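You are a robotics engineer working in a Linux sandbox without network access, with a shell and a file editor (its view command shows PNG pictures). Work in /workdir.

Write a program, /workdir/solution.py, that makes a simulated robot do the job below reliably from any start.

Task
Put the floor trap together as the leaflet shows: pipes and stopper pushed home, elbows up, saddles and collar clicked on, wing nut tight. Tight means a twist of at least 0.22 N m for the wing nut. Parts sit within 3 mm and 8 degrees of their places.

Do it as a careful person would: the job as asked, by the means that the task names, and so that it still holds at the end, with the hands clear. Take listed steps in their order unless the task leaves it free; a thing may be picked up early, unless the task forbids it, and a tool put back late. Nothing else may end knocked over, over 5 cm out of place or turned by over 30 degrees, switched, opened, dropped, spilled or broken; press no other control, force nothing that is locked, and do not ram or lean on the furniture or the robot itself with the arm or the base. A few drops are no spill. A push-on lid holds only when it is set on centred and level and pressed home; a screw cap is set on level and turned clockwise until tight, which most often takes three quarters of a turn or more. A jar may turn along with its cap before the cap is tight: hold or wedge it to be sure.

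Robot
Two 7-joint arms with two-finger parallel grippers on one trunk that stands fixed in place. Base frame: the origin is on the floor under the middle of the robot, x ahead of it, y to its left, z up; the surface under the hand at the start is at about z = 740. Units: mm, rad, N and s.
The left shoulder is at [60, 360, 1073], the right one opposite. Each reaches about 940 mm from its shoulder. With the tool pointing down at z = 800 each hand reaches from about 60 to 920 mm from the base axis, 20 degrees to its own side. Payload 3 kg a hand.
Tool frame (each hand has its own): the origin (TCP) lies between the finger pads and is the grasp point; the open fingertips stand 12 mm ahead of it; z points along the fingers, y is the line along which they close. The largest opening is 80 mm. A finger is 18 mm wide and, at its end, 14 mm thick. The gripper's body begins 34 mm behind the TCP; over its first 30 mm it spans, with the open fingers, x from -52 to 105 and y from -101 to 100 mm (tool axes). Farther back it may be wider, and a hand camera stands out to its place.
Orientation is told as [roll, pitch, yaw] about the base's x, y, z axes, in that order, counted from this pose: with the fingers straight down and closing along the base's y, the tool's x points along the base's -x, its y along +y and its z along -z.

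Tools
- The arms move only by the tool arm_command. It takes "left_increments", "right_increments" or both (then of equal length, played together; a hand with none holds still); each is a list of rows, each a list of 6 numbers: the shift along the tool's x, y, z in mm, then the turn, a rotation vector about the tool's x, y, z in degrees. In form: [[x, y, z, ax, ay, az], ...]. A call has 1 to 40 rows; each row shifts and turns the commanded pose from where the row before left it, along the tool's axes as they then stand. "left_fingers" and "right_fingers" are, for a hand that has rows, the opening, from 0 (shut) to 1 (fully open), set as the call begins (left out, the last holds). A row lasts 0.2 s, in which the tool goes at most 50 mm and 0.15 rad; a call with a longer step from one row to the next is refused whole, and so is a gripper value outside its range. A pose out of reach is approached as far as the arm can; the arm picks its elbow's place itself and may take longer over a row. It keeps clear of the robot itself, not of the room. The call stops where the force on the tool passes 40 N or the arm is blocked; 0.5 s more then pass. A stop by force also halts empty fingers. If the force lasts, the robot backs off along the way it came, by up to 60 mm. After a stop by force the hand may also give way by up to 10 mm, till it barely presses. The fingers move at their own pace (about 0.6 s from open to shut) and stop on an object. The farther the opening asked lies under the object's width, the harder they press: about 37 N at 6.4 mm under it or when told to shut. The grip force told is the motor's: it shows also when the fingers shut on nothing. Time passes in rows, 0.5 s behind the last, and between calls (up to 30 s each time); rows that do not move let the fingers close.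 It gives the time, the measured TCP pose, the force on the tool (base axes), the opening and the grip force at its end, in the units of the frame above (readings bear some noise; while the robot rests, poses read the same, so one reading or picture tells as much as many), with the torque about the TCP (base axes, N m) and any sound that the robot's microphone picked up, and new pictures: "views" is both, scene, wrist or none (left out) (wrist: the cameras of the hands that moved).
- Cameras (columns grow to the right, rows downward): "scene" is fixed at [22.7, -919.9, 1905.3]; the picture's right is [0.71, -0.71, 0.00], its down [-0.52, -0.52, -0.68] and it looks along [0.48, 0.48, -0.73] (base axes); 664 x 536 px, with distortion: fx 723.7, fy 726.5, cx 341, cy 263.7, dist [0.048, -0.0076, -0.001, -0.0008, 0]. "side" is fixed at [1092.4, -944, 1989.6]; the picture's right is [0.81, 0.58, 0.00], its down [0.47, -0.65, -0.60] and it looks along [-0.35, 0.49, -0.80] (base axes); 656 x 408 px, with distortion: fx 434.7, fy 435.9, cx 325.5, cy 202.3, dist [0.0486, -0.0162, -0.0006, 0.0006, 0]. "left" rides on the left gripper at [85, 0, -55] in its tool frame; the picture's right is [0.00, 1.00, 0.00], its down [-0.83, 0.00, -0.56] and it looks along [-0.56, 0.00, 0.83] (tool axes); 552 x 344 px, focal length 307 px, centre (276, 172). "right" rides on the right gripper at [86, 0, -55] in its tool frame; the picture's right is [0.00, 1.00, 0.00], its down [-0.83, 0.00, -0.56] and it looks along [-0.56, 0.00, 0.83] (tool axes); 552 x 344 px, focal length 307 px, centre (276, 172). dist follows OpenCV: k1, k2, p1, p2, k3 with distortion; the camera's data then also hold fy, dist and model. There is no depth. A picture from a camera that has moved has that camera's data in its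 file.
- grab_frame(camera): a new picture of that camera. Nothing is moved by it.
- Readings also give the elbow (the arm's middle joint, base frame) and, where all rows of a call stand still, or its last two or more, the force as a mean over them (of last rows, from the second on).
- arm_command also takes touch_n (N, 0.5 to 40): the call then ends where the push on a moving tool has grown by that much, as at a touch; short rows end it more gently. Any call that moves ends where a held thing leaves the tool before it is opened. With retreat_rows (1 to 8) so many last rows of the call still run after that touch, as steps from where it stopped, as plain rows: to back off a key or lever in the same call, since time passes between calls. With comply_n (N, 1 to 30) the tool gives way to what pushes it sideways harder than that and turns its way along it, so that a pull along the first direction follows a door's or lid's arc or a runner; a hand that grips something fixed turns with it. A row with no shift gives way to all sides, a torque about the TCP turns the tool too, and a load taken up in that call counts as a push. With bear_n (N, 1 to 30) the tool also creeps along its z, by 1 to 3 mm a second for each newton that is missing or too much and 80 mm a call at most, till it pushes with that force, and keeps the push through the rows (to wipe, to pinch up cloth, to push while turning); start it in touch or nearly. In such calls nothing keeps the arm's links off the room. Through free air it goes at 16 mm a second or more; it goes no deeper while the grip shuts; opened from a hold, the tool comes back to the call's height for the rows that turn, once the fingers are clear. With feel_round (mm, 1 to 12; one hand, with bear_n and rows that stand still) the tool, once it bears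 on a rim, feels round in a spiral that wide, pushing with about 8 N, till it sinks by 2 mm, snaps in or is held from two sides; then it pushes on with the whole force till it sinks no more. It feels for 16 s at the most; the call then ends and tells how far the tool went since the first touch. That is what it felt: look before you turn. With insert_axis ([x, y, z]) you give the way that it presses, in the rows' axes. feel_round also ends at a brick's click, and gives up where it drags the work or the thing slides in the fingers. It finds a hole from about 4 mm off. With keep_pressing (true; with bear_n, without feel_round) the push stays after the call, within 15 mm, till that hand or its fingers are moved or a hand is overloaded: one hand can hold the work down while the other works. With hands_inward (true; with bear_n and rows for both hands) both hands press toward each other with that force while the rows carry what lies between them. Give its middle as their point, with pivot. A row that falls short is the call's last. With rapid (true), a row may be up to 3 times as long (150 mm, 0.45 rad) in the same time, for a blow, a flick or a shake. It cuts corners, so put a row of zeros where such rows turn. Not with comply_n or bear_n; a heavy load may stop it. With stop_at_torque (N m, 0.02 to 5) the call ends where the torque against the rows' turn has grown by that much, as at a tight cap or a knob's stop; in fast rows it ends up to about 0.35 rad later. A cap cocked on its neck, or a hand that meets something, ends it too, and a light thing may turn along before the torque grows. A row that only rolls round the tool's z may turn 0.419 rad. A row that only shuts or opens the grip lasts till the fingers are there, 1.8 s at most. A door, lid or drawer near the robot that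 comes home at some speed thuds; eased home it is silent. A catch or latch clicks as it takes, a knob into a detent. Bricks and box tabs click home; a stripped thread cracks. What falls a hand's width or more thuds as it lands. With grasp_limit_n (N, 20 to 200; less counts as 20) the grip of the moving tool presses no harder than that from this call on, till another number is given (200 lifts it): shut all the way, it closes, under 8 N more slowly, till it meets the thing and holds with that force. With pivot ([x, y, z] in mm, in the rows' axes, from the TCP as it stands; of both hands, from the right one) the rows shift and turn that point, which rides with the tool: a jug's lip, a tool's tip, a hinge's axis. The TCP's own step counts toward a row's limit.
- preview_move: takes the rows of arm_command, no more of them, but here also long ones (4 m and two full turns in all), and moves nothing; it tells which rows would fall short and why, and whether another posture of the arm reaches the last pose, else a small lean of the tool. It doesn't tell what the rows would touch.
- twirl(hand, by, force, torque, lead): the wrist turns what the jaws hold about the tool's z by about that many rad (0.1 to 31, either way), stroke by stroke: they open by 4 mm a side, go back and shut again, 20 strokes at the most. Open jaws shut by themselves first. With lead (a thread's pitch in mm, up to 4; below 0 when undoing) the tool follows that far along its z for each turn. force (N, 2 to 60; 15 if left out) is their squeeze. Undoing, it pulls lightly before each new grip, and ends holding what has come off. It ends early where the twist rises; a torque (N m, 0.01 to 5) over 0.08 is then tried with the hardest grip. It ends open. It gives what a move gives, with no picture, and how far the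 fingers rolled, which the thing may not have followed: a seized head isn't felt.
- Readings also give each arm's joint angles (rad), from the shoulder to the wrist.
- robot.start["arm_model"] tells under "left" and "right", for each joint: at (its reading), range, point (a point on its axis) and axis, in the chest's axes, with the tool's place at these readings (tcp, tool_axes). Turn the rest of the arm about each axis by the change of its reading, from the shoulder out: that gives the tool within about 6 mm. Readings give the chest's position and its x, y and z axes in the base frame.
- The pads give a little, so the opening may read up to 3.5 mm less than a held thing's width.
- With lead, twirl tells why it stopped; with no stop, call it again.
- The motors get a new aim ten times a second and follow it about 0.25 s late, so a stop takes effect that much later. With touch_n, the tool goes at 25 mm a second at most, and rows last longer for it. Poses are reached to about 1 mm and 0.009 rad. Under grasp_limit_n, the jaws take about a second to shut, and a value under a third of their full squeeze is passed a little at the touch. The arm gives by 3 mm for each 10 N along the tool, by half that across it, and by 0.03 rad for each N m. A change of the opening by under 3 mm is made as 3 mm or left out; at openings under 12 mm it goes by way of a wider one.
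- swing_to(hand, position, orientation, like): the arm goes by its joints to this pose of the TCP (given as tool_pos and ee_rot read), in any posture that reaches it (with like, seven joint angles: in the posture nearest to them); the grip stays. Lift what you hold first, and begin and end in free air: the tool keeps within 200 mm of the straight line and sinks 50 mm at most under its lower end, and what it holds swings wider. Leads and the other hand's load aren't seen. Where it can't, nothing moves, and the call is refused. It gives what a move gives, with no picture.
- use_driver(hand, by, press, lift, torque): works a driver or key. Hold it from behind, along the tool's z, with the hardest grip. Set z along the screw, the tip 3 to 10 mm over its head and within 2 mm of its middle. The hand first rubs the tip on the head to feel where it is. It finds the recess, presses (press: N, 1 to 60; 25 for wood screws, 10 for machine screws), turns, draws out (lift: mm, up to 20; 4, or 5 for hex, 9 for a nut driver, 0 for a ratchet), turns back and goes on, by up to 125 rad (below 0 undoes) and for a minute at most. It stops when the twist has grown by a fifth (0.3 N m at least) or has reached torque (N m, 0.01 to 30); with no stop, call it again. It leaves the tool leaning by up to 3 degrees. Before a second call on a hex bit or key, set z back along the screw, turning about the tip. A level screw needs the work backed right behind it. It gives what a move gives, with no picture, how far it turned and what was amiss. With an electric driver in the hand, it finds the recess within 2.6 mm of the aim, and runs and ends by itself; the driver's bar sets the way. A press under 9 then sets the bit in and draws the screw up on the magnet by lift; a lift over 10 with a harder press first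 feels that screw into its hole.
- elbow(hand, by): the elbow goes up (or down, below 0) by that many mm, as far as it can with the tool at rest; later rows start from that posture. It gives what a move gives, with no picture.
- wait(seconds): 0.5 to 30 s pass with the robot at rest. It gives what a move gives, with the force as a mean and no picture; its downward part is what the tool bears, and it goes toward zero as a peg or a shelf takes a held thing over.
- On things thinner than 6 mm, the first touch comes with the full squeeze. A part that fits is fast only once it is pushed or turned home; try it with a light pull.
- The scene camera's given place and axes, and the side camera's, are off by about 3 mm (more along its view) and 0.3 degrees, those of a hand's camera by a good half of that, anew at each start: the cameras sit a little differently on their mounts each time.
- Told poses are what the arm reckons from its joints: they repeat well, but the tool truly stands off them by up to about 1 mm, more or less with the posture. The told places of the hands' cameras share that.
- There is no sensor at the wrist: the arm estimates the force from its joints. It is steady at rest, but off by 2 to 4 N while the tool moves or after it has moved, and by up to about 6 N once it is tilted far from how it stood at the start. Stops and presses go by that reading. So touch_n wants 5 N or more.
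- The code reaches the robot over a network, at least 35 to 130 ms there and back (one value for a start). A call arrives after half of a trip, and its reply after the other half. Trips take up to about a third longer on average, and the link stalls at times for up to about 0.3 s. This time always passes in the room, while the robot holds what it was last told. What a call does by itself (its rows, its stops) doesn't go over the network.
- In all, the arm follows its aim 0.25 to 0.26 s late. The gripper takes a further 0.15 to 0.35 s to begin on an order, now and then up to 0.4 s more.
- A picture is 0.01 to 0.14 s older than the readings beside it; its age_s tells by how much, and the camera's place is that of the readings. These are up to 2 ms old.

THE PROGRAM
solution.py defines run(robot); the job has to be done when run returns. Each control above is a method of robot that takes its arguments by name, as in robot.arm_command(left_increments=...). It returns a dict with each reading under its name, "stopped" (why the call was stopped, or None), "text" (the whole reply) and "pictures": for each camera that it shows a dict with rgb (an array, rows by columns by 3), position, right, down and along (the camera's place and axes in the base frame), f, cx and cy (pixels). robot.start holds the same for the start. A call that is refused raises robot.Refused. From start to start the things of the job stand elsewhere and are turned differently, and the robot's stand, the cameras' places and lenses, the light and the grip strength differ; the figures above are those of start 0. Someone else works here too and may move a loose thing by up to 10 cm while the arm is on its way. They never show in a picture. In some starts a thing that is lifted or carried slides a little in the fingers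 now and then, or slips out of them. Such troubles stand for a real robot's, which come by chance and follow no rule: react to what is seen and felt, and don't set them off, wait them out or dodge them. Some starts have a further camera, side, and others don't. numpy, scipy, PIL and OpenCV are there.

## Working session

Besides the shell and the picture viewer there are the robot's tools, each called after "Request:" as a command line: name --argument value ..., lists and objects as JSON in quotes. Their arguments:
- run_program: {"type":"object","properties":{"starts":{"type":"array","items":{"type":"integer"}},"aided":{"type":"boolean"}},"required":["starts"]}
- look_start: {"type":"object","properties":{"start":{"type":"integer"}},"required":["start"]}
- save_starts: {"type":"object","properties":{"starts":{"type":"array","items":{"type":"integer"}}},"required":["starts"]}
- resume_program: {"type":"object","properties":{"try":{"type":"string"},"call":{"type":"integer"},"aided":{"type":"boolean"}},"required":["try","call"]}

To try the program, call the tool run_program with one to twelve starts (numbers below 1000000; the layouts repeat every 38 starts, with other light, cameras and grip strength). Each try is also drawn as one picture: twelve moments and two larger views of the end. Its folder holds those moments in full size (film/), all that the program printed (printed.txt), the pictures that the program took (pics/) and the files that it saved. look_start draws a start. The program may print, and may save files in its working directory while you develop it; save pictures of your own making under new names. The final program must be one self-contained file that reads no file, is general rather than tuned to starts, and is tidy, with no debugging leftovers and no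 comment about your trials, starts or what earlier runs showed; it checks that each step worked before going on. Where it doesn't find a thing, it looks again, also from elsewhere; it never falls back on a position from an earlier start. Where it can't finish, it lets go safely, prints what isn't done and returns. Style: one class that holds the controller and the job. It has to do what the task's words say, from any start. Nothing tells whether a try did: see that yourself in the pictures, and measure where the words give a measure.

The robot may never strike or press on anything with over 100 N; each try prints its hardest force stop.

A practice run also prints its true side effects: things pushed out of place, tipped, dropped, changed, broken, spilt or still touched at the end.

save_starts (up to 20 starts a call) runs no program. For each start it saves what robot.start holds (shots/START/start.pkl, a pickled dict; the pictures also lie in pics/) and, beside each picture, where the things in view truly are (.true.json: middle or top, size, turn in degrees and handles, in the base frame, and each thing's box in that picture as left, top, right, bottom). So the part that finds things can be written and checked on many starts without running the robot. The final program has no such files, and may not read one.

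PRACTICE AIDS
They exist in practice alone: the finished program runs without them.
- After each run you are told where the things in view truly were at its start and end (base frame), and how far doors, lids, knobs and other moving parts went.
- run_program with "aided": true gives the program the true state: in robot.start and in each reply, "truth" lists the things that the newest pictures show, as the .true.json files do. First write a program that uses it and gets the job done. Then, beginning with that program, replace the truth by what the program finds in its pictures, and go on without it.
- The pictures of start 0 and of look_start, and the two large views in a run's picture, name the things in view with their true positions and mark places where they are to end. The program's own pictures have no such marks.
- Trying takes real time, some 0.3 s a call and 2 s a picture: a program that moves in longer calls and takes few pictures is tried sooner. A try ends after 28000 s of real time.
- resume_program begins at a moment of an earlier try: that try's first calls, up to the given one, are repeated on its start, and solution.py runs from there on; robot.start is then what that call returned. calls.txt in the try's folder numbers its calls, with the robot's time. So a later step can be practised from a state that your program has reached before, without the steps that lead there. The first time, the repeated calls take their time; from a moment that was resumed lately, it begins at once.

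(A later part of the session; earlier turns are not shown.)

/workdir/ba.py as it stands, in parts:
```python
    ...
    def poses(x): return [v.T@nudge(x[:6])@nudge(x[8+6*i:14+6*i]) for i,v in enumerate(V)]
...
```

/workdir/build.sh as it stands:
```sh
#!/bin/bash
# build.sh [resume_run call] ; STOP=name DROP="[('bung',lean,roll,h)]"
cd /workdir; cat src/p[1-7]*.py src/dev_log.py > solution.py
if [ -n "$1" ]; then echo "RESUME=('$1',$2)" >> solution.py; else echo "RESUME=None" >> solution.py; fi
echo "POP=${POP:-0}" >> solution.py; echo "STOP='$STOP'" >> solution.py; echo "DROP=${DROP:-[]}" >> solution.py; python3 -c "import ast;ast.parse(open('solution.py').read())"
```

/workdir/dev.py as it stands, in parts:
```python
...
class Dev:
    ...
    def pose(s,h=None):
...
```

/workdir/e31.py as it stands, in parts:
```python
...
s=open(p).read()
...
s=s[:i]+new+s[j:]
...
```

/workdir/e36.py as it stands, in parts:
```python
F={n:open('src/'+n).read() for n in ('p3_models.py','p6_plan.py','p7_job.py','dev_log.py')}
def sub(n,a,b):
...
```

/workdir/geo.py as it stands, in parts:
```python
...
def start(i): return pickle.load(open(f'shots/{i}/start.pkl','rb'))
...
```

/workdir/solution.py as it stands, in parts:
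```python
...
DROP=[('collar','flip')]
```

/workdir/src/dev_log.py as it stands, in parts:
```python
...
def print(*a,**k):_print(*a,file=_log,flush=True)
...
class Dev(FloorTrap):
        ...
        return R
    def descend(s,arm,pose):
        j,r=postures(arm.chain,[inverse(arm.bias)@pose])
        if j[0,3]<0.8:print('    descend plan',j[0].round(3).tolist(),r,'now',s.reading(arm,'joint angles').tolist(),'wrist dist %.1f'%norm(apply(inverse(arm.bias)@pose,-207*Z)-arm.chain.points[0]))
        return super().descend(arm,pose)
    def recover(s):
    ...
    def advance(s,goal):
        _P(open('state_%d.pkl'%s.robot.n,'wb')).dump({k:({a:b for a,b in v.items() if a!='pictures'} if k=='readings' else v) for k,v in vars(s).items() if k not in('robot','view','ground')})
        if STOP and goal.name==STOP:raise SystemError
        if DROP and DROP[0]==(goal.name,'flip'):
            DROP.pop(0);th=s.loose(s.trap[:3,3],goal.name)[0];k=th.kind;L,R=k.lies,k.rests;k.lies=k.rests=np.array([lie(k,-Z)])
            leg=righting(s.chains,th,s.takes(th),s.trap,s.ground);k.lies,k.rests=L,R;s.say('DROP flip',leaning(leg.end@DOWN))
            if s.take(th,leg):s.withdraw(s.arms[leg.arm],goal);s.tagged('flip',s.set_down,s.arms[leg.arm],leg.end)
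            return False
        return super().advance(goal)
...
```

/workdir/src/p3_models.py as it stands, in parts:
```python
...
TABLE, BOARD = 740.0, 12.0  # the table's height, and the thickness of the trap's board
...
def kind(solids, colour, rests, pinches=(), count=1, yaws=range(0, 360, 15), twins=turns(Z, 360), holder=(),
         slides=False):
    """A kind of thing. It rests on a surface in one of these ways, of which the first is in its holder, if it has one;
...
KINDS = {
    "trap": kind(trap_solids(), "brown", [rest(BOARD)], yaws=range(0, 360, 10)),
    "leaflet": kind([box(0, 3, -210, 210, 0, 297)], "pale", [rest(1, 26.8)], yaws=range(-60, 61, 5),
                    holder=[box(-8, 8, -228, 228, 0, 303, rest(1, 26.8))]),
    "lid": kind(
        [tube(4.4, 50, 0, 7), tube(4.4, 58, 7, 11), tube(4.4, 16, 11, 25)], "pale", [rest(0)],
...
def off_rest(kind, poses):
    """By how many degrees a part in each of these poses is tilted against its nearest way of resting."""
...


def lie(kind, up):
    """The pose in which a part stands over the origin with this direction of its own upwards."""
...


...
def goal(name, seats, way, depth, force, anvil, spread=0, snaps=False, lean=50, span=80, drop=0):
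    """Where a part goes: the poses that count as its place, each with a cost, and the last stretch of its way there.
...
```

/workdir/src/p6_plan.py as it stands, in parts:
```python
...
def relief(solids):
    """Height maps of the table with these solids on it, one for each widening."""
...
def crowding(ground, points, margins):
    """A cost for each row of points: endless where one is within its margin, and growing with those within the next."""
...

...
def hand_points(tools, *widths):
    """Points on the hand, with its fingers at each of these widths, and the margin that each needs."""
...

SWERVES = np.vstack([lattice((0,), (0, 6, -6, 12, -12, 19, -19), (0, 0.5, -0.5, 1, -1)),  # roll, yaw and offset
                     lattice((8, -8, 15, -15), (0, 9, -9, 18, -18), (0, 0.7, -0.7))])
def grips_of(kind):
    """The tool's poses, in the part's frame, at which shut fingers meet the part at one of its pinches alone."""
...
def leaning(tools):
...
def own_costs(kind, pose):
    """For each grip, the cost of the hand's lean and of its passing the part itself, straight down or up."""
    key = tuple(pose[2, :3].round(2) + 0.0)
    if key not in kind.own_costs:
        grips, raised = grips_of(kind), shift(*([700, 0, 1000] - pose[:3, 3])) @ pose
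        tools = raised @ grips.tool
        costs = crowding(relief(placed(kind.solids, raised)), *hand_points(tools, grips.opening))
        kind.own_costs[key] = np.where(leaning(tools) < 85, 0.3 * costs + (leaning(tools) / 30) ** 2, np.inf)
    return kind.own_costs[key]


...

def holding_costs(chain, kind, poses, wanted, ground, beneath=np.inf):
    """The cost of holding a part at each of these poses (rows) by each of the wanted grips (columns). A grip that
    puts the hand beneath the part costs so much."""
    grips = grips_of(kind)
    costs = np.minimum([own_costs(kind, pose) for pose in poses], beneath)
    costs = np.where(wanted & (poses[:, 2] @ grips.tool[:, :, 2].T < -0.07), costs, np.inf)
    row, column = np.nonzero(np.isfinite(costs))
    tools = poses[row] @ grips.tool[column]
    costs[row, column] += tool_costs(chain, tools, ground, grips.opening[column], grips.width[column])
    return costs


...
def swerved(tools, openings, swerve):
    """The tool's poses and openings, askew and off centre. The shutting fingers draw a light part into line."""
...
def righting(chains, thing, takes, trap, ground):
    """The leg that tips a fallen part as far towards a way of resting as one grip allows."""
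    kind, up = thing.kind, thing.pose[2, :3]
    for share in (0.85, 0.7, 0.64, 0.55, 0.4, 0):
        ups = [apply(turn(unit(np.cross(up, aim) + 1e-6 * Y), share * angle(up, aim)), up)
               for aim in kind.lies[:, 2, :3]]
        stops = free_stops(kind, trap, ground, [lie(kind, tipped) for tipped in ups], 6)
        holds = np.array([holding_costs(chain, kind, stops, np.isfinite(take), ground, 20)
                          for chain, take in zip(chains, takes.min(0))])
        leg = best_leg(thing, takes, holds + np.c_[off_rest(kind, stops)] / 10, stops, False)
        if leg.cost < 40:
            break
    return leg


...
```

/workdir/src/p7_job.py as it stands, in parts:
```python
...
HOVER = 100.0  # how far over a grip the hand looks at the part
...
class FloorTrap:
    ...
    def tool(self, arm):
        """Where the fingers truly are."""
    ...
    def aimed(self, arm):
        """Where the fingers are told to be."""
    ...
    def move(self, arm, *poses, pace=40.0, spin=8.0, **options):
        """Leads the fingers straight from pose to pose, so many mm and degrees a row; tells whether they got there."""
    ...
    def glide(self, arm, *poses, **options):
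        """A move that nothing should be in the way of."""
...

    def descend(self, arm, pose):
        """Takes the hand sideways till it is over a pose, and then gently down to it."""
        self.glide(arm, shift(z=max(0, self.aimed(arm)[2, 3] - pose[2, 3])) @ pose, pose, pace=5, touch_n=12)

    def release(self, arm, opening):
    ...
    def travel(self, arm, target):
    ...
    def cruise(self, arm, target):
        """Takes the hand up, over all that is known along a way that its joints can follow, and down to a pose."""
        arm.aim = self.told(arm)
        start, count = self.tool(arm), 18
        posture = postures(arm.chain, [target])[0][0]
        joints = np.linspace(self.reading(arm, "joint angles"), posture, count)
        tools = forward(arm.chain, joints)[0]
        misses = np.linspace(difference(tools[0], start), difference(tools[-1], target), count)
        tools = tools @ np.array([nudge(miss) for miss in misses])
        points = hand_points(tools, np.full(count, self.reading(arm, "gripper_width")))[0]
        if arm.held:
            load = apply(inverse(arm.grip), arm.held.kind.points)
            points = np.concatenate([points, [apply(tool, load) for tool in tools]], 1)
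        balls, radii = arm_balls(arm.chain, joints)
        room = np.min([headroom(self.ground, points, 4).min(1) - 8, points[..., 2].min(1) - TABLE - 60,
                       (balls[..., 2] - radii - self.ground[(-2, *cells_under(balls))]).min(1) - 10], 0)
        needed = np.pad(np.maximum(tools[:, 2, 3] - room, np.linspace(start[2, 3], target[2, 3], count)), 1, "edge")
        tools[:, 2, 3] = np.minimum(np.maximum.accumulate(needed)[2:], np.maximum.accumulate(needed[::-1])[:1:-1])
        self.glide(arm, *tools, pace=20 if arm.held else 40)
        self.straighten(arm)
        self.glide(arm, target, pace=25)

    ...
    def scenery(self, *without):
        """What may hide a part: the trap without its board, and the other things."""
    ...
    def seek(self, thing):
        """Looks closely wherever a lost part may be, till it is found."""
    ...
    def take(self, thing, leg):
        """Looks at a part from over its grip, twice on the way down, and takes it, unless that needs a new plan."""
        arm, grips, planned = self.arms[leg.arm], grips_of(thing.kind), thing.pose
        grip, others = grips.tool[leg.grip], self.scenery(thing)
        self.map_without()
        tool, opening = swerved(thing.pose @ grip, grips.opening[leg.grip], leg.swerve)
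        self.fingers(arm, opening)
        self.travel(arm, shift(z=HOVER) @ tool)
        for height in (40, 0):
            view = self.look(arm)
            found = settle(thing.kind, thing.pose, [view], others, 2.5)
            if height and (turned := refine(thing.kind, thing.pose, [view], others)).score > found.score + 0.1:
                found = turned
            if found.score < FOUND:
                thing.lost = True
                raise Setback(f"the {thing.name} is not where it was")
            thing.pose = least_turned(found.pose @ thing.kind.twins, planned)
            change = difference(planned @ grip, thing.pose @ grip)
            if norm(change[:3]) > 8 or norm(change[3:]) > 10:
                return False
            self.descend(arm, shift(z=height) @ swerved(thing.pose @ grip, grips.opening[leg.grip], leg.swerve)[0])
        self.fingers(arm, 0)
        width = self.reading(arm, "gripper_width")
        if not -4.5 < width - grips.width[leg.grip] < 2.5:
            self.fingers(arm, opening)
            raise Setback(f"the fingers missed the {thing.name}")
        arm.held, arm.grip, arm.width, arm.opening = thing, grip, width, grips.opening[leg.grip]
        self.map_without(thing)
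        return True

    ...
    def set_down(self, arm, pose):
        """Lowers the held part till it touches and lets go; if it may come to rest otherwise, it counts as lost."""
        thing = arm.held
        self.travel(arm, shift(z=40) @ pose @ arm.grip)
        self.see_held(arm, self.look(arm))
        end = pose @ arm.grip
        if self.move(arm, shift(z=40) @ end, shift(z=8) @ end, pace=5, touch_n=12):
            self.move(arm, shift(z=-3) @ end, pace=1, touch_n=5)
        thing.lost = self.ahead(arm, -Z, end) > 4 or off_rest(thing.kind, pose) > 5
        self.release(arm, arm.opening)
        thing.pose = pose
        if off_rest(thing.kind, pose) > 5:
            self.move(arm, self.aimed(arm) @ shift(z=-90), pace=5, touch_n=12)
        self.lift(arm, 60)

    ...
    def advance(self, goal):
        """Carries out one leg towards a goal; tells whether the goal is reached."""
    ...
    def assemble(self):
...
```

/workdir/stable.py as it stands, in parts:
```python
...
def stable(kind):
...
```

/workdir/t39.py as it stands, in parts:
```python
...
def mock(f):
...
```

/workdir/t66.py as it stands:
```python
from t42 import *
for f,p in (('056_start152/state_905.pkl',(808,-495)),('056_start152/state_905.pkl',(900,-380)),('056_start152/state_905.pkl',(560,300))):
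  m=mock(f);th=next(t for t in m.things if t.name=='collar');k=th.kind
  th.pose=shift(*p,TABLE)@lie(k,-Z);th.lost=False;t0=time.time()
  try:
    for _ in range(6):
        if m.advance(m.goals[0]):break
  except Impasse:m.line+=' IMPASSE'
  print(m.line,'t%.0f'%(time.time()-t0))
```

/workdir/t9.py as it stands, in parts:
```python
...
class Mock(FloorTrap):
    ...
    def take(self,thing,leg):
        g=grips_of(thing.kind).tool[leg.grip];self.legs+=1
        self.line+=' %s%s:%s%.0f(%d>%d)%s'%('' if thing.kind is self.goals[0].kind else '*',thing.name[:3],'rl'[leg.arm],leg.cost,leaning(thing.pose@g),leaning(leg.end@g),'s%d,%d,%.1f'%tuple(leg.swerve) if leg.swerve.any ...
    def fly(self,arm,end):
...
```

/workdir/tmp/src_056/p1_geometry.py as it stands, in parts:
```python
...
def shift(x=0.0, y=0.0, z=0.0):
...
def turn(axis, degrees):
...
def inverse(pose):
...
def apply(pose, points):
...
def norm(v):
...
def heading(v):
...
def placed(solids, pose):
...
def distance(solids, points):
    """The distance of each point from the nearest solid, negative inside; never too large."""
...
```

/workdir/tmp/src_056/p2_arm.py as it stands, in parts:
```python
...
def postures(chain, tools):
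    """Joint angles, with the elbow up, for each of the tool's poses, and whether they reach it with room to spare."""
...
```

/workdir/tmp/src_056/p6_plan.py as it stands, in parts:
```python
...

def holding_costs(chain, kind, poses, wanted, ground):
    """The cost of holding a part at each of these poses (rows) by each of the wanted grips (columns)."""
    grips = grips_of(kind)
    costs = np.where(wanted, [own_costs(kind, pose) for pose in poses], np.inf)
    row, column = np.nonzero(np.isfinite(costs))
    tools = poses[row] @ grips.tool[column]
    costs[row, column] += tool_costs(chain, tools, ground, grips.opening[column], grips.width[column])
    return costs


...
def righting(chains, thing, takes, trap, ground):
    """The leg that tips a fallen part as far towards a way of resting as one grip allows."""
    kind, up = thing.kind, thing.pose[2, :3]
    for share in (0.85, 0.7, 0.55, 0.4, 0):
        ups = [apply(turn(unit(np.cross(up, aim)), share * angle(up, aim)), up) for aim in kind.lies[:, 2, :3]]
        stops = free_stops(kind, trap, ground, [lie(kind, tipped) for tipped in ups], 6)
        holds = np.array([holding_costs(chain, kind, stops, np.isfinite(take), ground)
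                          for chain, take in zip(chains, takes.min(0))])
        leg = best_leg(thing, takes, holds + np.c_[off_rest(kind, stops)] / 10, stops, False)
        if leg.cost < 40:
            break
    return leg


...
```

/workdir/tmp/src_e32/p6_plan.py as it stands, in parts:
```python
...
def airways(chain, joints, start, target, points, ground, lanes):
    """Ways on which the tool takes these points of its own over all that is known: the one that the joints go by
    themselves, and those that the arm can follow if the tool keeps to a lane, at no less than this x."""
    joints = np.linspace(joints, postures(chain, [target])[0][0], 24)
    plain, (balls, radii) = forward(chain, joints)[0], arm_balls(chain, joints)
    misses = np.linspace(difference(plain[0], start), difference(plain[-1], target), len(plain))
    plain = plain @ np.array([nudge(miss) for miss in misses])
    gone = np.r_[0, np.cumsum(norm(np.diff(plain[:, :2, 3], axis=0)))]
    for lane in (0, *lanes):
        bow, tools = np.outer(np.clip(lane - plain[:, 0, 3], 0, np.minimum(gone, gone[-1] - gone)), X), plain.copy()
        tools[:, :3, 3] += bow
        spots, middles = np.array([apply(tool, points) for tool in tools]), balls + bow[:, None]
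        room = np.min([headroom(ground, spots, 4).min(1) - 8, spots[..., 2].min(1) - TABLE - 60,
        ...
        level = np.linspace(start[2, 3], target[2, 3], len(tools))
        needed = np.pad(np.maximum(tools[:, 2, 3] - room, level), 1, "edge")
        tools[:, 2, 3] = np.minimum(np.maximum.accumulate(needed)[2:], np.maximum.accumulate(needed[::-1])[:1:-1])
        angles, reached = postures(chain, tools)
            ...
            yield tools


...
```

View /workdir/runs/057_start148/film.png

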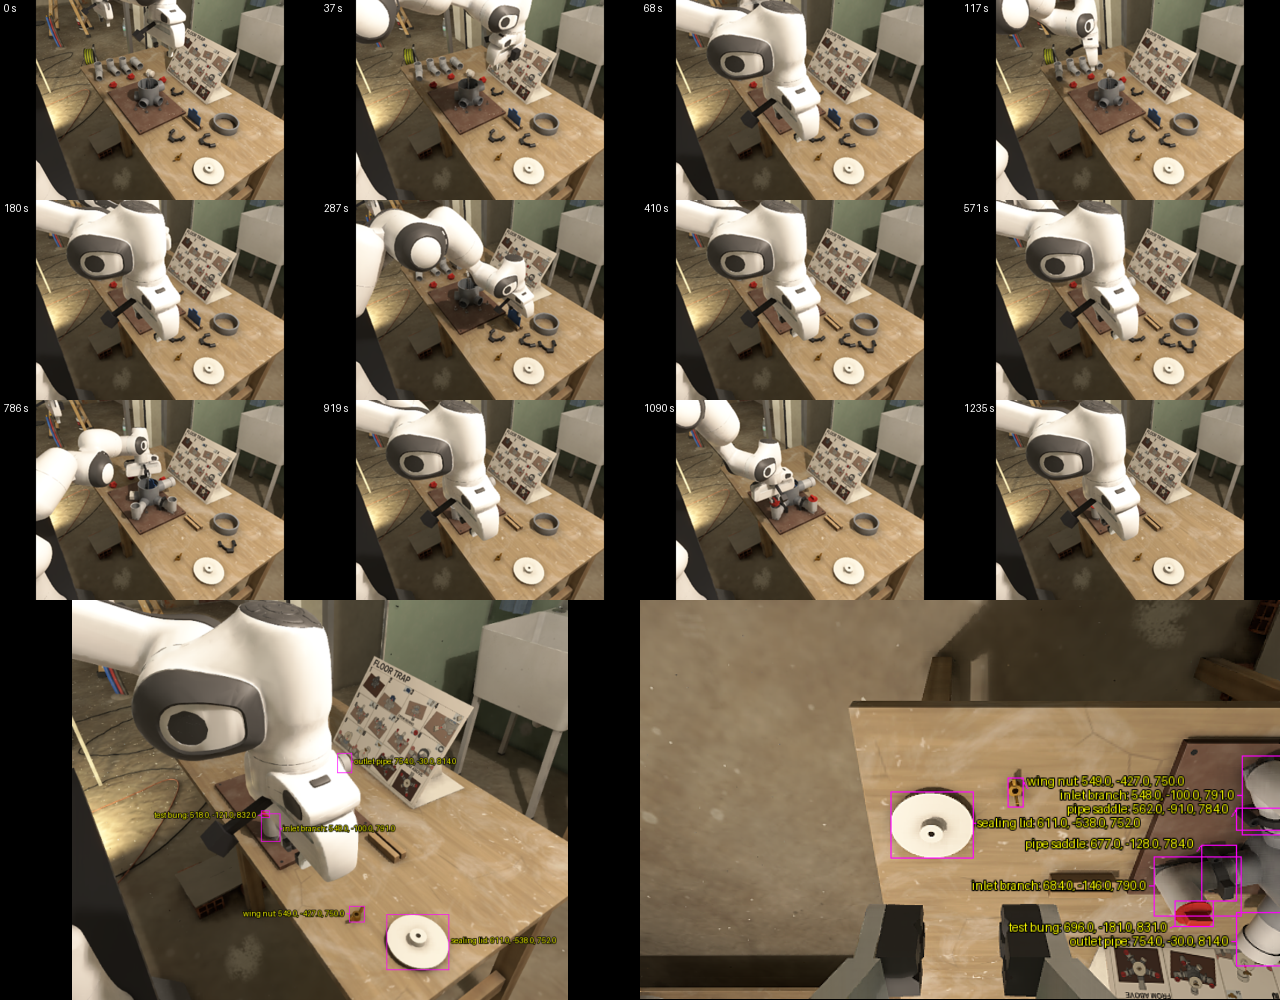

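```bash
cd /workdir && cat > e37.py <<'EOF'
F={n:open('src/'+n).read() for n in ('p3_models.py','p6_plan.py','p7_job.py','dev_log.py')}
def sub(n,a,b):
    assert F[n].count(a)==1,(a,F[n].count(a)); F[n]=F[n].replace(a,b)
sub('p6_plan.py','''def holding_costs(chain, kind, poses, wanted, ground, beneath=np.inf):
    """The cost of holding a part at each of these poses (rows) by each of the wanted grips (columns). A grip that
    puts the hand beneath the part costs so much."""
    grips = grips_of(kind)
    costs = np.minimum([own_costs(kind, pose) for pose in poses], beneath)
    costs = np.where(wanted & (poses[:, 2] @ grips.tool[:, :, 2].T < -0.07), costs, np.inf)
''','''def holding_costs(chain, kind, poses, wanted, ground):
    """The cost of holding a part at each of these poses (rows) by each of the wanted grips (columns)."""
    grips = grips_of(kind)
    costs = np.where(wanted, [own_costs(kind, pose) for pose in poses], np.inf)
''')
sub('p6_plan.py','np.isfinite(take), ground, 20)','np.isfinite(take), ground)')
sub('p6_plan.py','(0.85, 0.7, 0.64, 0.55, 0.4, 0)','(0.85, 0.7, 0.55, 0.4, 0)')
sub('p6_plan.py','''    """For each grip, the cost of the hand's lean and of its passing the part itself, straight down or up."""
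    key = tuple(pose[2, :3].round(2) + 0.0)
    if key not in kind.own_costs:
        grips, raised = grips_of(kind), shift(*([700, 0, 1000] - pose[:3, 3])) @ pose
        tools = raised @ grips.tool
        costs = crowding(relief(placed(kind.solids, raised)), *hand_points(tools, grips.opening))
        kind.own_costs[key] = np.where(leaning(tools) < 85, 0.3 * costs + (leaning(tools) / 30) ** 2, np.inf)
    return kind.own_costs[key]
''','''    """For each grip, the cost of the hand's lean and of its passing the part itself: straight down or up, or along
    its fingers where it has to get beneath a tipped part."""
    key = tuple(pose[2, :3].round(2) + 0.0)
    if key not in kind.own_costs:
        grips, raised = grips_of(kind), shift(*([700, 0, 1000] - pose[:3, 3])) @ pose
        tools, solids = raised @ grips.tool, placed(kind.solids, raised)
        points, margins = hand_points(tools, grips.opening)
        costs = 0.3 * crowding(relief(solids), points, margins)
        for k in np.flatnonzero(np.isinf(costs) & (leaning(tools) < 85) & (off_rest(kind, pose) > 20)):
            swept = np.vstack([points[k] - back * tools[k, :3, 2] for back in (0, 15)])
            costs[k] = BENEATH if distance(solids, swept).min() > 2 else np.inf
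        kind.own_costs[key] = np.where(leaning(tools) < 85, costs + (leaning(tools) / 30) ** 2, np.inf)
    return kind.own_costs[key]


def way_out(kind, pose, index):
    """The direction from which the hand comes to a grip on a part."""
    return Z if own_costs(kind, pose)[index] < BENEATH else -(pose @ grips_of(kind).tool[index])[:3, 2]
''')
sub('p6_plan.py','''SWERVES = np.vstack(''','''BENEATH = 12  # the cost of a grip beneath a part, which is more than that of any other
SWERVES = np.vstack(''')
sub('p7_job.py','''    def descend(self, arm, pose):
        """Takes the hand sideways till it is over a pose, and then gently down to it."""
        self.glide(arm, shift(z=max(0, self.aimed(arm)[2, 3] - pose[2, 3])) @ pose, pose, pace=5, touch_n=12)
''','''    def descend(self, arm, pose, up=Z):
        """Takes the hand sideways till it is over a pose, and then gently down to it."""
        height = max(0, (self.aimed(arm) - pose)[:3, 3] @ up)
        self.glide(arm, shift(*height * up) @ pose, pose, pace=5, touch_n=12)
''')
sub('p7_job.py','''        grip, others = grips.tool[leg.grip], self.scenery(thing)
''','''        grip, up, others = grips.tool[leg.grip], way_out(thing.kind, planned, leg.grip), self.scenery(thing)
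''')
sub('p7_job.py','self.travel(arm, shift(z=HOVER) @ tool)','self.travel(arm, shift(*HOVER * up) @ tool)')
sub('p7_job.py','''            self.descend(arm, shift(z=height) @ swerved(thing.pose @ grip, grips.opening[leg.grip], leg.swerve)[0])
''','''            tool = swerved(thing.pose @ grip, grips.opening[leg.grip], leg.swerve)[0]
            self.descend(arm, shift(*height * up) @ tool, up)
''')
sub('p7_job.py','''        if off_rest(thing.kind, pose) > 5:
            self.move(arm, self.aimed(arm) @ shift(z=-90)''','''        if off_rest(thing.kind, pose) > 20:
            self.move(arm, self.aimed(arm) @ shift(z=-90)''')
sub('dev_log.py','def descend(s,arm,pose):','def descend(s,arm,pose,*a):')
sub('dev_log.py','return super().descend(arm,pose)','return super().descend(arm,pose,*a)')
sub('dev_log.py',"if DROP and DROP[0]==(goal.name,'flip'):\n","if DROP and DROP[0]==(goal.name,'flip'):\n            [s.seek(t) for t in s.things if t.lost and t.loose]\n")
for n in F: open('src/'+n,'w').write(F[n])
EOF
python3 e37.py; export OMP_NUM_THREADS=1; python3 t66.py; cat > t67.py <<'EOF'
from t42 import *
for seed in range(8):
  rng=np.random.default_rng(seed);m=mock('056_start152/state_905.pkl');th=next(t for t in m.things if t.name=='collar');k=th.kind
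  p=(rng.uniform(520,900),rng.uniform(-560,-330) if seed%2 else rng.uniform(200,450))
  th.pose=shift(*p,TABLE)@turn(Z,rng.uniform(0,360))@lie(k,X);th.lost=False;t0=time.time();m.line='%d,%d ax %.0f'%(*p,heading(th.pose[:3,2]))
  try:
    for _ in range(6):
        if m.advance(m.goals[0]):break
  except Impasse:m.line+=' IMPASSE'
  print(m.line,'t%.0f'%(time.time()-t0),flush=True)
EOF
python3 t67.py
```

```text
056_start152/state_905.pkl col:r31(49>49)[t90] col:l18(50>40)h4.9 t18
056_start152/state_905.pkl col:r31(49>49)[t90] col:l18(50>40)h4.9 t16
056_start152/state_905.pkl col:r31(49>49)[t90] col:l18(50>40)h4.9 t16
762,267 ax -165 col:l18(40>50)h4.7 t4
714,-341 ax -128 col:r18(52>40)h4.7 t3
619,274 ax 113 col:l18(40>50)h5.1 t3
552,-505 ax 108 col:r18(50>40)h6.5 t3
878,327 ax 171 col:l18(50>40)h4.3 t3
825,-374 ax 6 col:r42(40>40)[t90] col:r19(63>40)h4.8 t16
724,285 ax -47 col:l18(40>50)h4.7 t3
757,-353 ax 99 col:r18(40>50)h4.8 t3
```

```bash
cd /workdir && ls runs/057_start148/state_*; tail -22 runs/057_start148/calls.txt | head -8; STOP=lid ./build.sh 057_start148 633 && tail -4 solution.py
```

```text
runs/057_start148/state_612.pkl
runs/057_start148/state_633.pkl
630 1156.5 s arm_command
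631 1160.7 s arm_command
632 1162.1 s arm_command
633 1164.3 s arm_command
634 1171.9 s arm_command
635 1173.5 s swing_to
636 1174.3 s arm_command
637 1178.5 s arm_command
RESUME=('057_start148',633)
POP=0
STOP='lid'
DROP=[]
```

Request:
resume_program --try "057_start148" --call 633

```text
start 148: the program ran to its end; ended at 1276 s after 58 calls; force stops 0; side effects: none; picture: runs/058_start148/film.png
truly, at the start (base frame, mm): test bung middle [669.0, 236.0, 756.0], turned 14.0 degrees; test bung middle [816.0, 92.0, 756.0], turned -165.0 degrees; test bung middle [536.0, 210.0, 756.0], turned 15.0 degrees; siphon baffle middle [731.0, -305.0, 787.0], turned -90.0 degrees; sealing lid middle [611.0, -538.0, 752.0], turned -93.0 degrees; inlet branch middle [510.0, 371.0, 777.0], turned 160.0 degrees; pipe saddle middle [706.0, -423.0, 748.0], turned 158.0 degrees; inlet branch middle [608.0, 369.0, 777.0], turned -176.0 degrees; pipe saddle middle [603.0, -328.0, 748.0], turned -168.0 degrees; inlet branch middle [683.0, 348.0, 777.0], turned 177.0 degrees; pipe saddle middle [811.0, -54.0, 748.0], turned -156.0 degrees; blanking stopper middle [786.0, 191.0, 763.0], turned -154.0 degrees; outlet pipe middle [768.0, 345.0, 772.0], turned -180.0 degrees; riser collar middle [847.0, -403.0, 759.0], turned -61.0 degrees; wing nut middle [549.0, -427.0, 750.0], turned -168.0 degrees
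truly, at the end (base frame, mm): test bung middle [694.0, 118.0, 832.0], turned 89.0 degrees; test bung middle [696.0, -181.0, 831.0], turned -90.0 degrees; test bung middle [518.0, -121.0, 832.0], turned -90.0 degrees; siphon baffle middle [669.0, -30.0, 830.0], turned 90.0 degrees; sealing lid middle [611.0, -538.0, 752.0], turned -93.0 degrees; inlet branch middle [548.0, -100.0, 791.0], turned -54.0 degrees; pipe saddle middle [677.0, -128.0, 784.0], turned -72.0 degrees; inlet branch middle [684.0, -146.0, 790.0], turned 19.0 degrees; pipe saddle middle [562.0, -91.0, 784.0], turned -144.0 degrees; blanking stopper middle [580.0, 17.0, 777.0], turned -126.0 degrees; outlet pipe middle [754.0, -30.0, 814.0], turned 90.0 degrees; riser collar middle [645.0, -30.0, 868.0], turned 104.0 degrees; wing nut middle [549.0, -427.0, 750.0], turned -168.0 degrees; leaflet middle [994.0, -26.0, 873.0], turned -93.0 degrees
```

```bash
cd /workdir && cut -c1-170 runs/058_start148/log.txt; DROP="[('collar','flip')]" STOP=lid ./build.sh 057_start148 633 && tail -4 solution.py
```

```text
   grab keys ['stopped', 'text', 'taken', 'pictures']
#651 t1201 search collar 4 0.86[582 335 798][-1.  0. -0.]
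#651 t1201 seek collar [582. 335. 798.] tilt 90
#651 t1201 TAKE collar l [582. 335. 798.] cost 17.6 w10 lean 50>40 sw [0. 0. 0.] home
   seen [0.3 0.5 0. ] q0.69 w 6.5
   held [ 0.8 -0.4  0.7  0.   0.   0. ] q 0.78/67 0.78/67
   seat [-0.1  0.1 -0.2] q0.60/220
   held [ 0.3 -0.  -0.2  0.   0.   0. ] q 0.84/72 0.84/72
   seat [0. 0. 0.] q0.75/59
   #668 enter l [661.6  21.7 886.8] F[1 0 2] T0.01 w6.5  
   ahead 2.5 True
   push False calls 5 F [0.6 2.7 9.1] ahead 0.5
   short 0.9
   verify [ 0.4 -0.4  0.9  0.1 -0.3 -0. ] q0.67/217
#677 t1256 PRESS collar l cost 0.0 lean 0
   #689 arm_command l [655.1 -38.3 899.6] F[-5  4 17] T0.16 w80.0  heard: snap
   push True calls 7 F [-5.3  4.4 17.3] ahead 6.5
#691 t1276 end pics 9 cpu 18
RESUME=('057_start148',633)
POP=0
STOP='lid'
DROP=[('collar','flip')]
```

Request:
resume_program --try "057_start148" --call 633

```text
start 148: the program ran to its end; ended at 1469 s after 130 calls; force stops 0; side effects: none; picture: runs/059_start148/film.png
truly, at the start (base frame, mm): test bung middle [669.0, 236.0, 756.0], turned 14.0 degrees; test bung middle [816.0, 92.0, 756.0], turned -165.0 degrees; test bung middle [536.0, 210.0, 756.0], turned 15.0 degrees; siphon baffle middle [731.0, -305.0, 787.0], turned -90.0 degrees; sealing lid middle [611.0, -538.0, 752.0], turned -93.0 degrees; inlet branch middle [510.0, 371.0, 777.0], turned 160.0 degrees; pipe saddle middle [706.0, -423.0, 748.0], turned 158.0 degrees; inlet branch middle [608.0, 369.0, 777.0], turned -176.0 degrees; pipe saddle middle [603.0, -328.0, 748.0], turned -168.0 degrees; inlet branch middle [683.0, 348.0, 777.0], turned 177.0 degrees; pipe saddle middle [811.0, -54.0, 748.0], turned -156.0 degrees; blanking stopper middle [786.0, 191.0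, 763.0], turned -154.0 degrees; outlet pipe middle [768.0, 345.0, 772.0], turned -180.0 degrees; riser collar middle [847.0, -403.0, 759.0], turned -61.0 degrees; wing nut middle [549.0, -427.0, 750.0], turned -168.0 degrees
truly, at the end (base frame, mm): test bung middle [696.0, -181.0, 831.0], turned -90.0 degrees; test bung middle [518.0, -121.0, 832.0], turned -90.0 degrees; siphon baffle middle [669.0, -30.0, 830.0], turned 90.0 degrees; sealing lid middle [611.0, -538.0, 752.0], turned -93.0 degrees; inlet branch middle [548.0, -100.0, 791.0], turned -54.0 degrees; pipe saddle middle [677.0, -128.0, 784.0], turned -72.0 degrees; inlet branch middle [684.0, -146.0, 790.0], turned 19.0 degrees; pipe saddle middle [562.0, -91.0, 784.0], turned -144.0 degrees; outlet pipe middle [754.0, -30.0, 814.0], turned 90.0 degrees; riser collar middle [645.0, -30.0, 868.0], turned 0.0 degrees; wing nut middle [549.0, -427.0, 750.0], turned -168.0 degrees; leaflet middle [994.0, -26.0, 873.0], turned -93.0 degrees
```

```bash
cd /workdir && grep -v " flip " runs/059_start148/log.txt | cut -c1-170
```

```text
   grab keys ['stopped', 'text', 'taken', 'pictures']
#651 t1201 search collar 4 0.87[581 335 798][-1. -0.  0.]
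#651 t1201 seek collar [581. 335. 798.] tilt 90
#651 t1201 TAKE collar l [581. 335. 798.] cost 21.8 w10 lean 80>4 sw [0. 0. 0.] [644. 440. 791.]
   seen [0.3 0.1 0. ] q0.39 w 6.0
   held [ 0.5  0.7  0.9 -0.   0.   0. ] q 0.74/65 0.75/68
#684 t1277 search collar 4 0.77[644 439 758][ 0. -0. -1.]
#684 t1277 seek collar [644. 439. 758.] tilt 179
#684 t1277 TAKE collar l [644. 439. 758.] cost 31.3 w10 lean 49>50 sw [0. 0. 0.] [598. 353. 798.]
   seen [-0.3 -0.8  0. ] q0.47 w 7.5
   held [-0.5 -0.9 -0.4  0.2  0.   0.7] q 0.63/323 0.67/318
#719 t1380 search collar 4 0.89[579 370 798][-0.7 -0.7 -0. ]
#719 t1380 seek collar [579. 370. 798.] tilt 90
#719 t1380 TAKE collar l [579. 370. 798.] cost 17.8 w10 lean 42>50 sw [0. 0. 0.] home
   seen [0.4 0.2 0. ] q0.75 w 7.8
   held [ 0.5  0.5 -0.2 -0.   0.  -0.2] q 0.81/82 0.83/84
   seat [-0.1 -0.1 -0.3] q0.60/176
   held [ 0.3  0.1 -0.4 -0.1 -0.  -0. ] q 0.77/81 0.79/82
   seat [-0.6 -0.1 -0.1] q0.65/128
   #738 enter l [624.  -81.1 885.2] F[1 1 2] T-0.04 w7.8  
   ahead 2.4 True
   push False calls 5 F [ 2.4 -0.3  9.2] ahead -0.4
   short 1.0
   verify [ 0.  -0.6  1.  -0.4 -0.2  0. ] q0.68/205
#747 t1447 PRESS collar l cost 0.0 lean 0
   #761 arm_command l [654.9 -38.2 899.4] F[-4  5 16] T0.12 w80.0  heard: snap
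   push True calls 8 F [-4.1  4.7 16.5] ahead 6.3
#763 t1469 end pics 23 cpu 61
```

```bash
cd /workdir && cat > t68.py <<'EOF'
from t9 import *
import io,contextlib
W=[]
class M(Mock):
    def fly(self,arm,end):
        a=shift(z=25)@arm.held.pose@arm.grip;j=postures(arm.chain,[a])[0][0];self._a=a;self._j=j;out=[]
        self.glide=lambda arm,*p,**k:out.append(np.array(p));self.cruise(arm,end@arm.grip);T=out[0]
        P=np.concatenate([np.linspace(p[:3,3],q[:3,3],int(np.ceil(max(1,norm(p[:3,3]-q[:3,3])/20))),endpoint=False) for p,q in zip([a,*T],T)])
        J,R=postures(arm.chain,T);W.append((arm.held.name,P[:,2].mean()-a[2,3]+25,len(P),(~R).sum(),J[:,3].min()));self.H=[('x',0,0,0)]
    def told(self,arm):return getattr(self,'_a',np.eye(4))
    def reading(self,arm,name):return self._j if name=='joint angles' else np.array(30.0)
    def straighten(self,arm):pass
for s in map(int,sys.argv[1:]):
    m=M(Record(start=st,Refused=KeyError));m.s=s
    with contextlib.redirect_stdout(io.StringIO()):m.assemble()
for n in KINDS:
    w=np.array([x[1:] for x in W if x[0]==n])
    if len(w):print('%-8s n%3d height %.0f rows %.0f unreached %d minq4 %.2f'%(n,len(w),w[:,0].mean(),w[:,1].mean(),w[:,2].sum(),w[:,3].min()))
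EOF
export OMP_NUM_THREADS=1; (python3 t68.py 0 3 6 9 12 15 > tmp/a1.txt 2>&1 &) ; sleep 3; cat > e38.py <<'EOF'
F={n:open('src/'+n).read() for n in ('p7_job.py',)}
def sub(n,a,b):
    assert F[n].count(a)==1,(a,F[n].count(a)); F[n]=F[n].replace(a,b)
sub('p7_job.py','''        """Takes the hand up, over all that is known along a way that its joints can follow, and down to a pose."""
''','''        """Takes the hand up, over all that is known along a way that its joints can follow, and down to a pose.
        A part is carried gently, and no higher than it has to be."""
''')
sub('p7_job.py','''        if arm.held:
            load = apply(inverse(arm.grip), arm.held.kind.points)
''','''        level = np.linspace(start[2, 3], target[2, 3], count)
        if arm.held:
            level[1:-1][joints[1:-1, 3] > 0.9] = level.min()
            load = apply(inverse(arm.grip), arm.held.kind.points)
''')
sub('p7_job.py','TABLE - 60,','TABLE - 45,')
sub('p7_job.py','np.maximum(tools[:, 2, 3] - room, np.linspace(start[2, 3], target[2, 3], count))','np.maximum(tools[:, 2, 3] - room, level)')
for n in F: open('src/'+n,'w').write(F[n])
EOF
python3 e38.py; python3 t68.py 0 3 6 9 12 15 > tmp/a2.txt 2>&1; sleep 5; paste tmp/a1.txt tmp/a2.txt
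```

```text
lid      n  6 height 142 rows 36 unreached 0 minq4 0.99	lid      n  6 height 121 rows 41 unreached 0 minq4 0.99
branch   n 21 height 99 rows 33 unreached 0 minq4 0.90	branch   n 21 height 96 rows 33 unreached 0 minq4 0.90
outlet   n 11 height 85 rows 27 unreached 0 minq4 0.72	outlet   n 11 height 84 rows 26 unreached 0 minq4 0.72
stopper  n  6 height 96 rows 28 unreached 0 minq4 1.00	stopper  n  6 height 91 rows 28 unreached 0 minq4 0.99
collar   n  6 height 123 rows 38 unreached 0 minq4 0.78	collar   n  6 height 115 rows 40 unreached 0 minq4 0.78
baffle   n  6 height 108 rows 21 unreached 2 minq4 0.55	baffle   n  6 height 95 rows 24 unreached 2 minq4 0.55
bung     n 20 height 107 rows 31 unreached 0 minq4 0.83	bung     n 20 height 102 rows 32 unreached 0 minq4 0.83
saddle   n 44 height 89 rows 25 unreached 0 minq4 0.68	saddle   n 44 height 82 rows 25 unreached 2 minq4 0.68
nut      n  7 height 135 rows 31 unreached 0 minq4 1.01	nut      n  7 height 117 rows 32 unreached 0 minq4 1.01
```

```bash
cd /workdir && python3 - <<'EOF'
F={n:open('src/'+n).read() for n in ('p7_job.py',)}
def sub(n,b,a):
    assert F[n].count(a)==1,(a,F[n].count(a)); F[n]=F[n].replace(a,b)
sub('p7_job.py','''        """Takes the hand up, over all that is known along a way that its joints can follow, and down to a pose."""
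''','''        """Takes the hand up, over all that is known along a way that its joints can follow, and down to a pose.
        A part is carried gently, and no higher than it has to be."""
''')
sub('p7_job.py','''        if arm.held:
            load = apply(inverse(arm.grip), arm.held.kind.points)
''','''        level = np.linspace(start[2, 3], target[2, 3], count)
        if arm.held:
            level[1:-1][joints[1:-1, 3] > 0.9] = level.min()
            load = apply(inverse(arm.grip), arm.held.kind.points)
''')
sub('p7_job.py','TABLE - 60,','TABLE - 45,')
sub('p7_job.py','np.maximum(tools[:, 2, 3] - room, np.linspace(start[2, 3], target[2, 3], count))','np.maximum(tools[:, 2, 3] - room, level)')
for n in F: open('src/'+n,'w').write(F[n])
EOF
diff tmp/src_056/p7_job.py src/p7_job.py | grep -c '^[<>]'
sed -i "s/arm=self.arms\[leg.arm\];arm.held=thing/self.line+='B'*(own_costs(thing.kind,thing.pose)[leg.grip]>=BENEATH)+'b'*(own_costs(thing.kind,leg.end)[leg.grip]>=BENEATH) if 1 else '';arm=self.arms[leg.arm];arm.held=thing/; s/'B'\*(own_costs(thing.kind,thing.pose)\[leg.grip\]>=BENEATH)+'b'\*(own_costs(thing.kind,leg.end)\[leg.grip\]>=BENEATH)/'B'*int(own_costs(thing.kind,thing.pose)[leg.grip]>=BENEATH)+'b'*int(own_costs(thing.kind,leg.end)[leg.grip]>=BENEATH)/" t9.py
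export OMP_NUM_THREADS=1; python3 -c "
import pickle,numpy as np
S=pickle.load(open('tmp/stable.pkl','rb'))
for n in S:print(n,[(np.round(u[0],2).tolist(),round(float(u[1]),2)) for u in S[n]][:9])"; (python3 t9.py $(seq 0 18) > tmp/m0.txt 2>&1 & python3 t9.py $(seq 19 37) > tmp/m1.txt 2>&1; wait); cat tmp/m0.txt tmp/m1.txt > tmp/m2.txt; python3 t55.py tmp/m2.txt; grep -c ')B\|)b' tmp/m2.txt
```

```text
14
lid [([0.0, -0.0, -1.0], 82.0), ([-0.0, 0.0, 1.0], 68.0)]
branch [([0.0, 1.0, 0.0], 66.0), ([0.0, -1.0, -0.0], 57.0), ([0.06, 0.0, 1.0], 19.0), ([0.4, -0.03, -0.92], 6.0), ([1.0, 0.0, 0.0], 1.0), ([-0.92, 0.0, 0.4], 1.0)]
outlet [([0.05, 0.99, -0.16], 138.0), ([-1.0, -0.0, 0.0], 8.0), ([1.0, 0.0, -0.0], 4.0)]
stopper [([-0.0, 1.0, 0.0], 114.0), ([-1.0, -0.0, -0.0], 23.0), ([1.0, 0.0, -0.0], 13.0)]
collar [([-0.0, -0.0, -1.0], 64.0), ([0.0, -0.0, 1.0], 48.0), ([-0.15, 0.99, -0.0], 38.0)]
baffle [([1.0, 0.0, 0.0], 150.0)]
bung [([-0.0, 0.66, -0.75], 49.0), ([0.0, -0.0, 1.0], 42.0), ([-0.87, 0.0, -0.49], 11.0), ([0.0, 0.0, -1.0], 11.0), ([-0.19, 0.93, 0.31], 7.0), ([0.95, -0.05, 0.31], 6.0), ([0.54, -0.78, 0.31], 6.0), ([0.81, -0.5, 0.31], 5.0), ([-0.28, -0.91, 0.31], 4.0)]
saddle [([1.0, -0.0, -0.03], 128.0), ([-0.0, -0.8, -0.6], 9.0), ([0.0, 0.0, 1.0], 7.0), ([-0.0, -0.0, -1.0], 6.0)]
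nut [([0.0, -0.78, -0.63], 41.0), ([0.0, -0.0, 1.0], 33.0), ([-0.33, 0.94, 0.0], 21.0), ([-0.33, -0.94, -0.0], 20.0), ([0.11, 0.99, 0.0], 19.0), ([-0.11, 0.99, -0.0], 12.0), ([0.0, -0.0, -1.0], 4.0)]
tmp/m2.txt 38 legs 808 mean cost 4.78 >25: 0 >15: 50 fail [] haul 1 shove 0 t 756
   hazard plain, lanes, saddles, length [  59.3   59.3   11.3 6766.4]
0
```

```bash
cd /workdir && export OMP_NUM_THREADS=1; (for a in "branch 3 [0,1,3,4]" "outlet 3 [1,2]" "stopper 3 [1,2]" "collar 3 [0,2]"; do python3 t42.py $a v; done > tmp/n1.txt 2>&1 & for a in "bung 3 [0,2,3,4]" "saddle 3 [1,3]" "nut 3 [0,2,4,6]"; do python3 t42.py $a v; done > tmp/n2.txt 2>&1; wait); cat tmp/n1.txt tmp/n2.txt | sed 's/_start[0-9]*.state_[0-9]*.pkl//; s/start[0-9]*.state_[0-9]*.pkl//; s/h[0-9]*\.[0-9]//g' | cut -c1-150
```

```text
Still running in the background as job /tmp/bash_jobs.1000/121c03e0ff03 (pid 17528).
```

```bash
cd /workdir; cat /tmp/bash_jobs.1000/121c03e0ff03/rc 2>/dev/null; pgrep -af t42.py; cat tmp/n1.txt tmp/n2.txt | sed 's/_start[0-9]*.state_[0-9]*.pkl//; s/start[0-9]*.state_[0-9]*.pkl//; s/h[0-9]*\.[0-9]//g' | cut -c1-150
```

```text
    0  @[-25 259] bra:l7(13>13) bra:r1(3>0)
    1  @[-56 388] bra:l10(39>36)[t0] bra:l1(3>0)
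    2  @[  36 -167] bra:r11(9>9) bra:l7(13>13) bra:r1(3>0)
branch [0. 1. 0.] 3/3 t16
    0  @[-112  315] bra:l7(13>13) bra:r1(3>0)
    1  @[-135   87] SHOVEr6/14[19 72  0] bra:r17(20>70) bra:r1(3>0)
    2  @[-93 111] bra:r15(50>40) bra:r1(3>0)
branch [ 0. -1. -0.] 3/3 t32
    0  @[-44 286] bra:l7(13>13) bra:r1(3>0)
    1  @[-128   85] bra:r12(66>63)[t0] bra:l1(3>0)
    2  @[-46 325] bra:l7(13>13) bra:r1(3>0)
branch [ 0.4  -0.03 -0.92] 3/3 t12
    0  @[-154  367] bra:l11(59>26) bra:r1(3>0)
    1  @[-121 -113] bra:r11(19>66) bra:l1(3>0)
    2  @[-103  135] bra:r11(39>46) bra:r1(3>0)
branch [1. 0. 0.] 3/3 t5
    0  @[152 119] out:r17(49>44) out:r1(2>0)
    1  @[-88  73] out:r8(9>69)[t2] out:r2(13>4)
    2  @[ -78 -151] out:l17(39>52) out:r2(12>14)
outlet [-1. -0.  0.] 3/3 t12
    0  @[152 119] out:l13(0>74)[t1] out:l4(18>26)
    1  @[-88  73] out:l7(9>64)[t1] out:l4(18>26)
    2  @[ -78 -150] out:r17(79>7) out:r2(12>14)
outlet [ 1.  0. -0.] 3/3 t13
    0  @[139 217] sto:l8(39>36)[t0] sto:r8(0>0) sto:l2(19>19)
    1  @[-85  93] sto:l23(49>40) sto:r10(10>10) sto:l3(19>19)
    2  @[  6 150] sto:l18(59>30) sto:l3(19>19)
stopper [-1. -0. -0.] 3/3 t15
    0  @[139 217] sto:l5(19>56)[t0] sto:l2(20>19)
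    1  @[-85  93] sto:r11(20>69)[t0] sto:r3(19>19)
    2  @[  6 150] sto:l8(29>46)[t0] sto:l3(20>19)
stopper [ 1.  0. -0.] 3/3 t22
    0  @[ 177 -322] col:r33(9>62)b[t180] col:l32(49>49)b[t90] col:r18(50>40)B
    1  @[ 155 -433] col:r33(19>79)b[t90] col:r18(52>40)B
    2  @[ 129 -411] col:r32(29>69)b[t90] col:r18(52>40)B
collar [-0. -0. -1.] 3/3 t112
    0  @[ 184 -305] col:r18(50>40)B
    1  @[ 174 -430] col:r18(50>40)B
    2  @[ 148 -411] col:r18(50>40)B
collar [-0.15  0.99 -0.  ] 3/3 t17
    0  @[ 68 267] bun:r1(0>0)
    1  @[-137    2] bun:l25(26>54)b[t0] bun:r1(0>0)
    2  @[ 71 267] bun:r1(0>0)
bung [-0.    0.66 -0.75] 3/3 t13
    0  @[ 51 265] bun:r1(0>0)
    1  @[-124   14] bun:l11(64>37)[t0] bun:l1(0>0)
    2  @[ 80 282] bun:r1(0>0)
bung [-0.87  0.   -0.49] 3/3 t12
    0  @[ 63 258] bun:r1(0>0)
    1  @[-138   13] bun:l20(5>5) bun:l15(34>37)[t139] bun:l26(10>53)b[t72] bun:r9(14>64)[t0] bun:r1(0>0)
    2  @[ 67 277] bun:r1(0>0)
bung [ 0.  0. -1.] 3/3 t39
    0  @[ 68 273] bun:r1(0>0)
    1  @[-134   -2] bun:r5(47>25)
    2  @[ 76 264] bun:l5(52>19)
bung [-0.19  0.93  0.31] 3/3 t3
    0  @[ -65 -128] sad:r12(26>64) sad:r1(10>10)
    1  @[-139 -356] sad:r12(26>64) sad:r1(10>10)
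    2  @[-87 135] sad:l32(65>37)s-15,0,0.7B[t1] sad:l22(3>3) sad:l18(26>64) sad:l1(10>10)
saddle [-0.  -0.8 -0.6] 3/3 t27
    0  @[ -76 -165] sad:r12(26>64) sad:r1(10>10)
    1  @[-116 -356] sad:r17(5>5) sad:r14(26>64) sad:r1(10>10)
    2  @[-78 114] sad:l8(19>55)[t1] sad:l16(21>69) sad:l1(10>10)
saddle [-0. -0. -1.] 3/3 t18
    0  @[ -67 -283] nut:r23(1>1) nut:r20(1>52)[t90] nut:l16(6>36)[t90] nut:l16(6>36)[t90] nut:l16(6>36)[t90] nut:l16(6>36)[t90] nut:l16(6>36)[t90] nut
    1  @[-101 -155] nut:r20(1>52)[t90] nut:l16(6>36)[t90] nut:l16(6>36)[t90] nut:l16(6>36)[t90] nut:l16(6>36)[t90] nut:l16(6>36)[t90] nut:l16(6>36)[t9
    2  @[-109 -366] nut:r20(1>52)[t90] nut:l16(6>36)[t90] nut:l16(6>36)[t90] nut:l16(6>36)[t90] nut:l16(6>36)[t90] nut:l16(6>36)[t90] nut:l16(6>36)[t9
nut [ 0.   -0.78 -0.63] 0/3 t84
    0  @[ -61 -267] nut:r23(21>54)s15,0,0.0[t0] nut:r1(0>0)
    1  @[-102 -172] SHOVEr10/30[-19 -72   0] nut:r12(30>33)[t0] nut:r9(0>0) nut:r0(0>0)
    2  @[ -92 -365] nut:r23(21>54)s15,0,0.0[t0] nut:r1(0>0)
nut [-0.33  0.94  0.  ] 3/3 t160
    0  @[ -57 -269] nut:r18(40>23)s8,0,0.0[t0] nut:r1(0>0)
    1  @[-107 -171] SHOVEr7/30[-19 -72   0] nut:l10(25>51)[t0] nut:l1(0>0)
    2  @[ -92 -369] nut:r18(20>29)s8,0,0.0[t0] nut:r1(0>0)
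nut [0.11 0.99 0.  ] 3/3 t66
```

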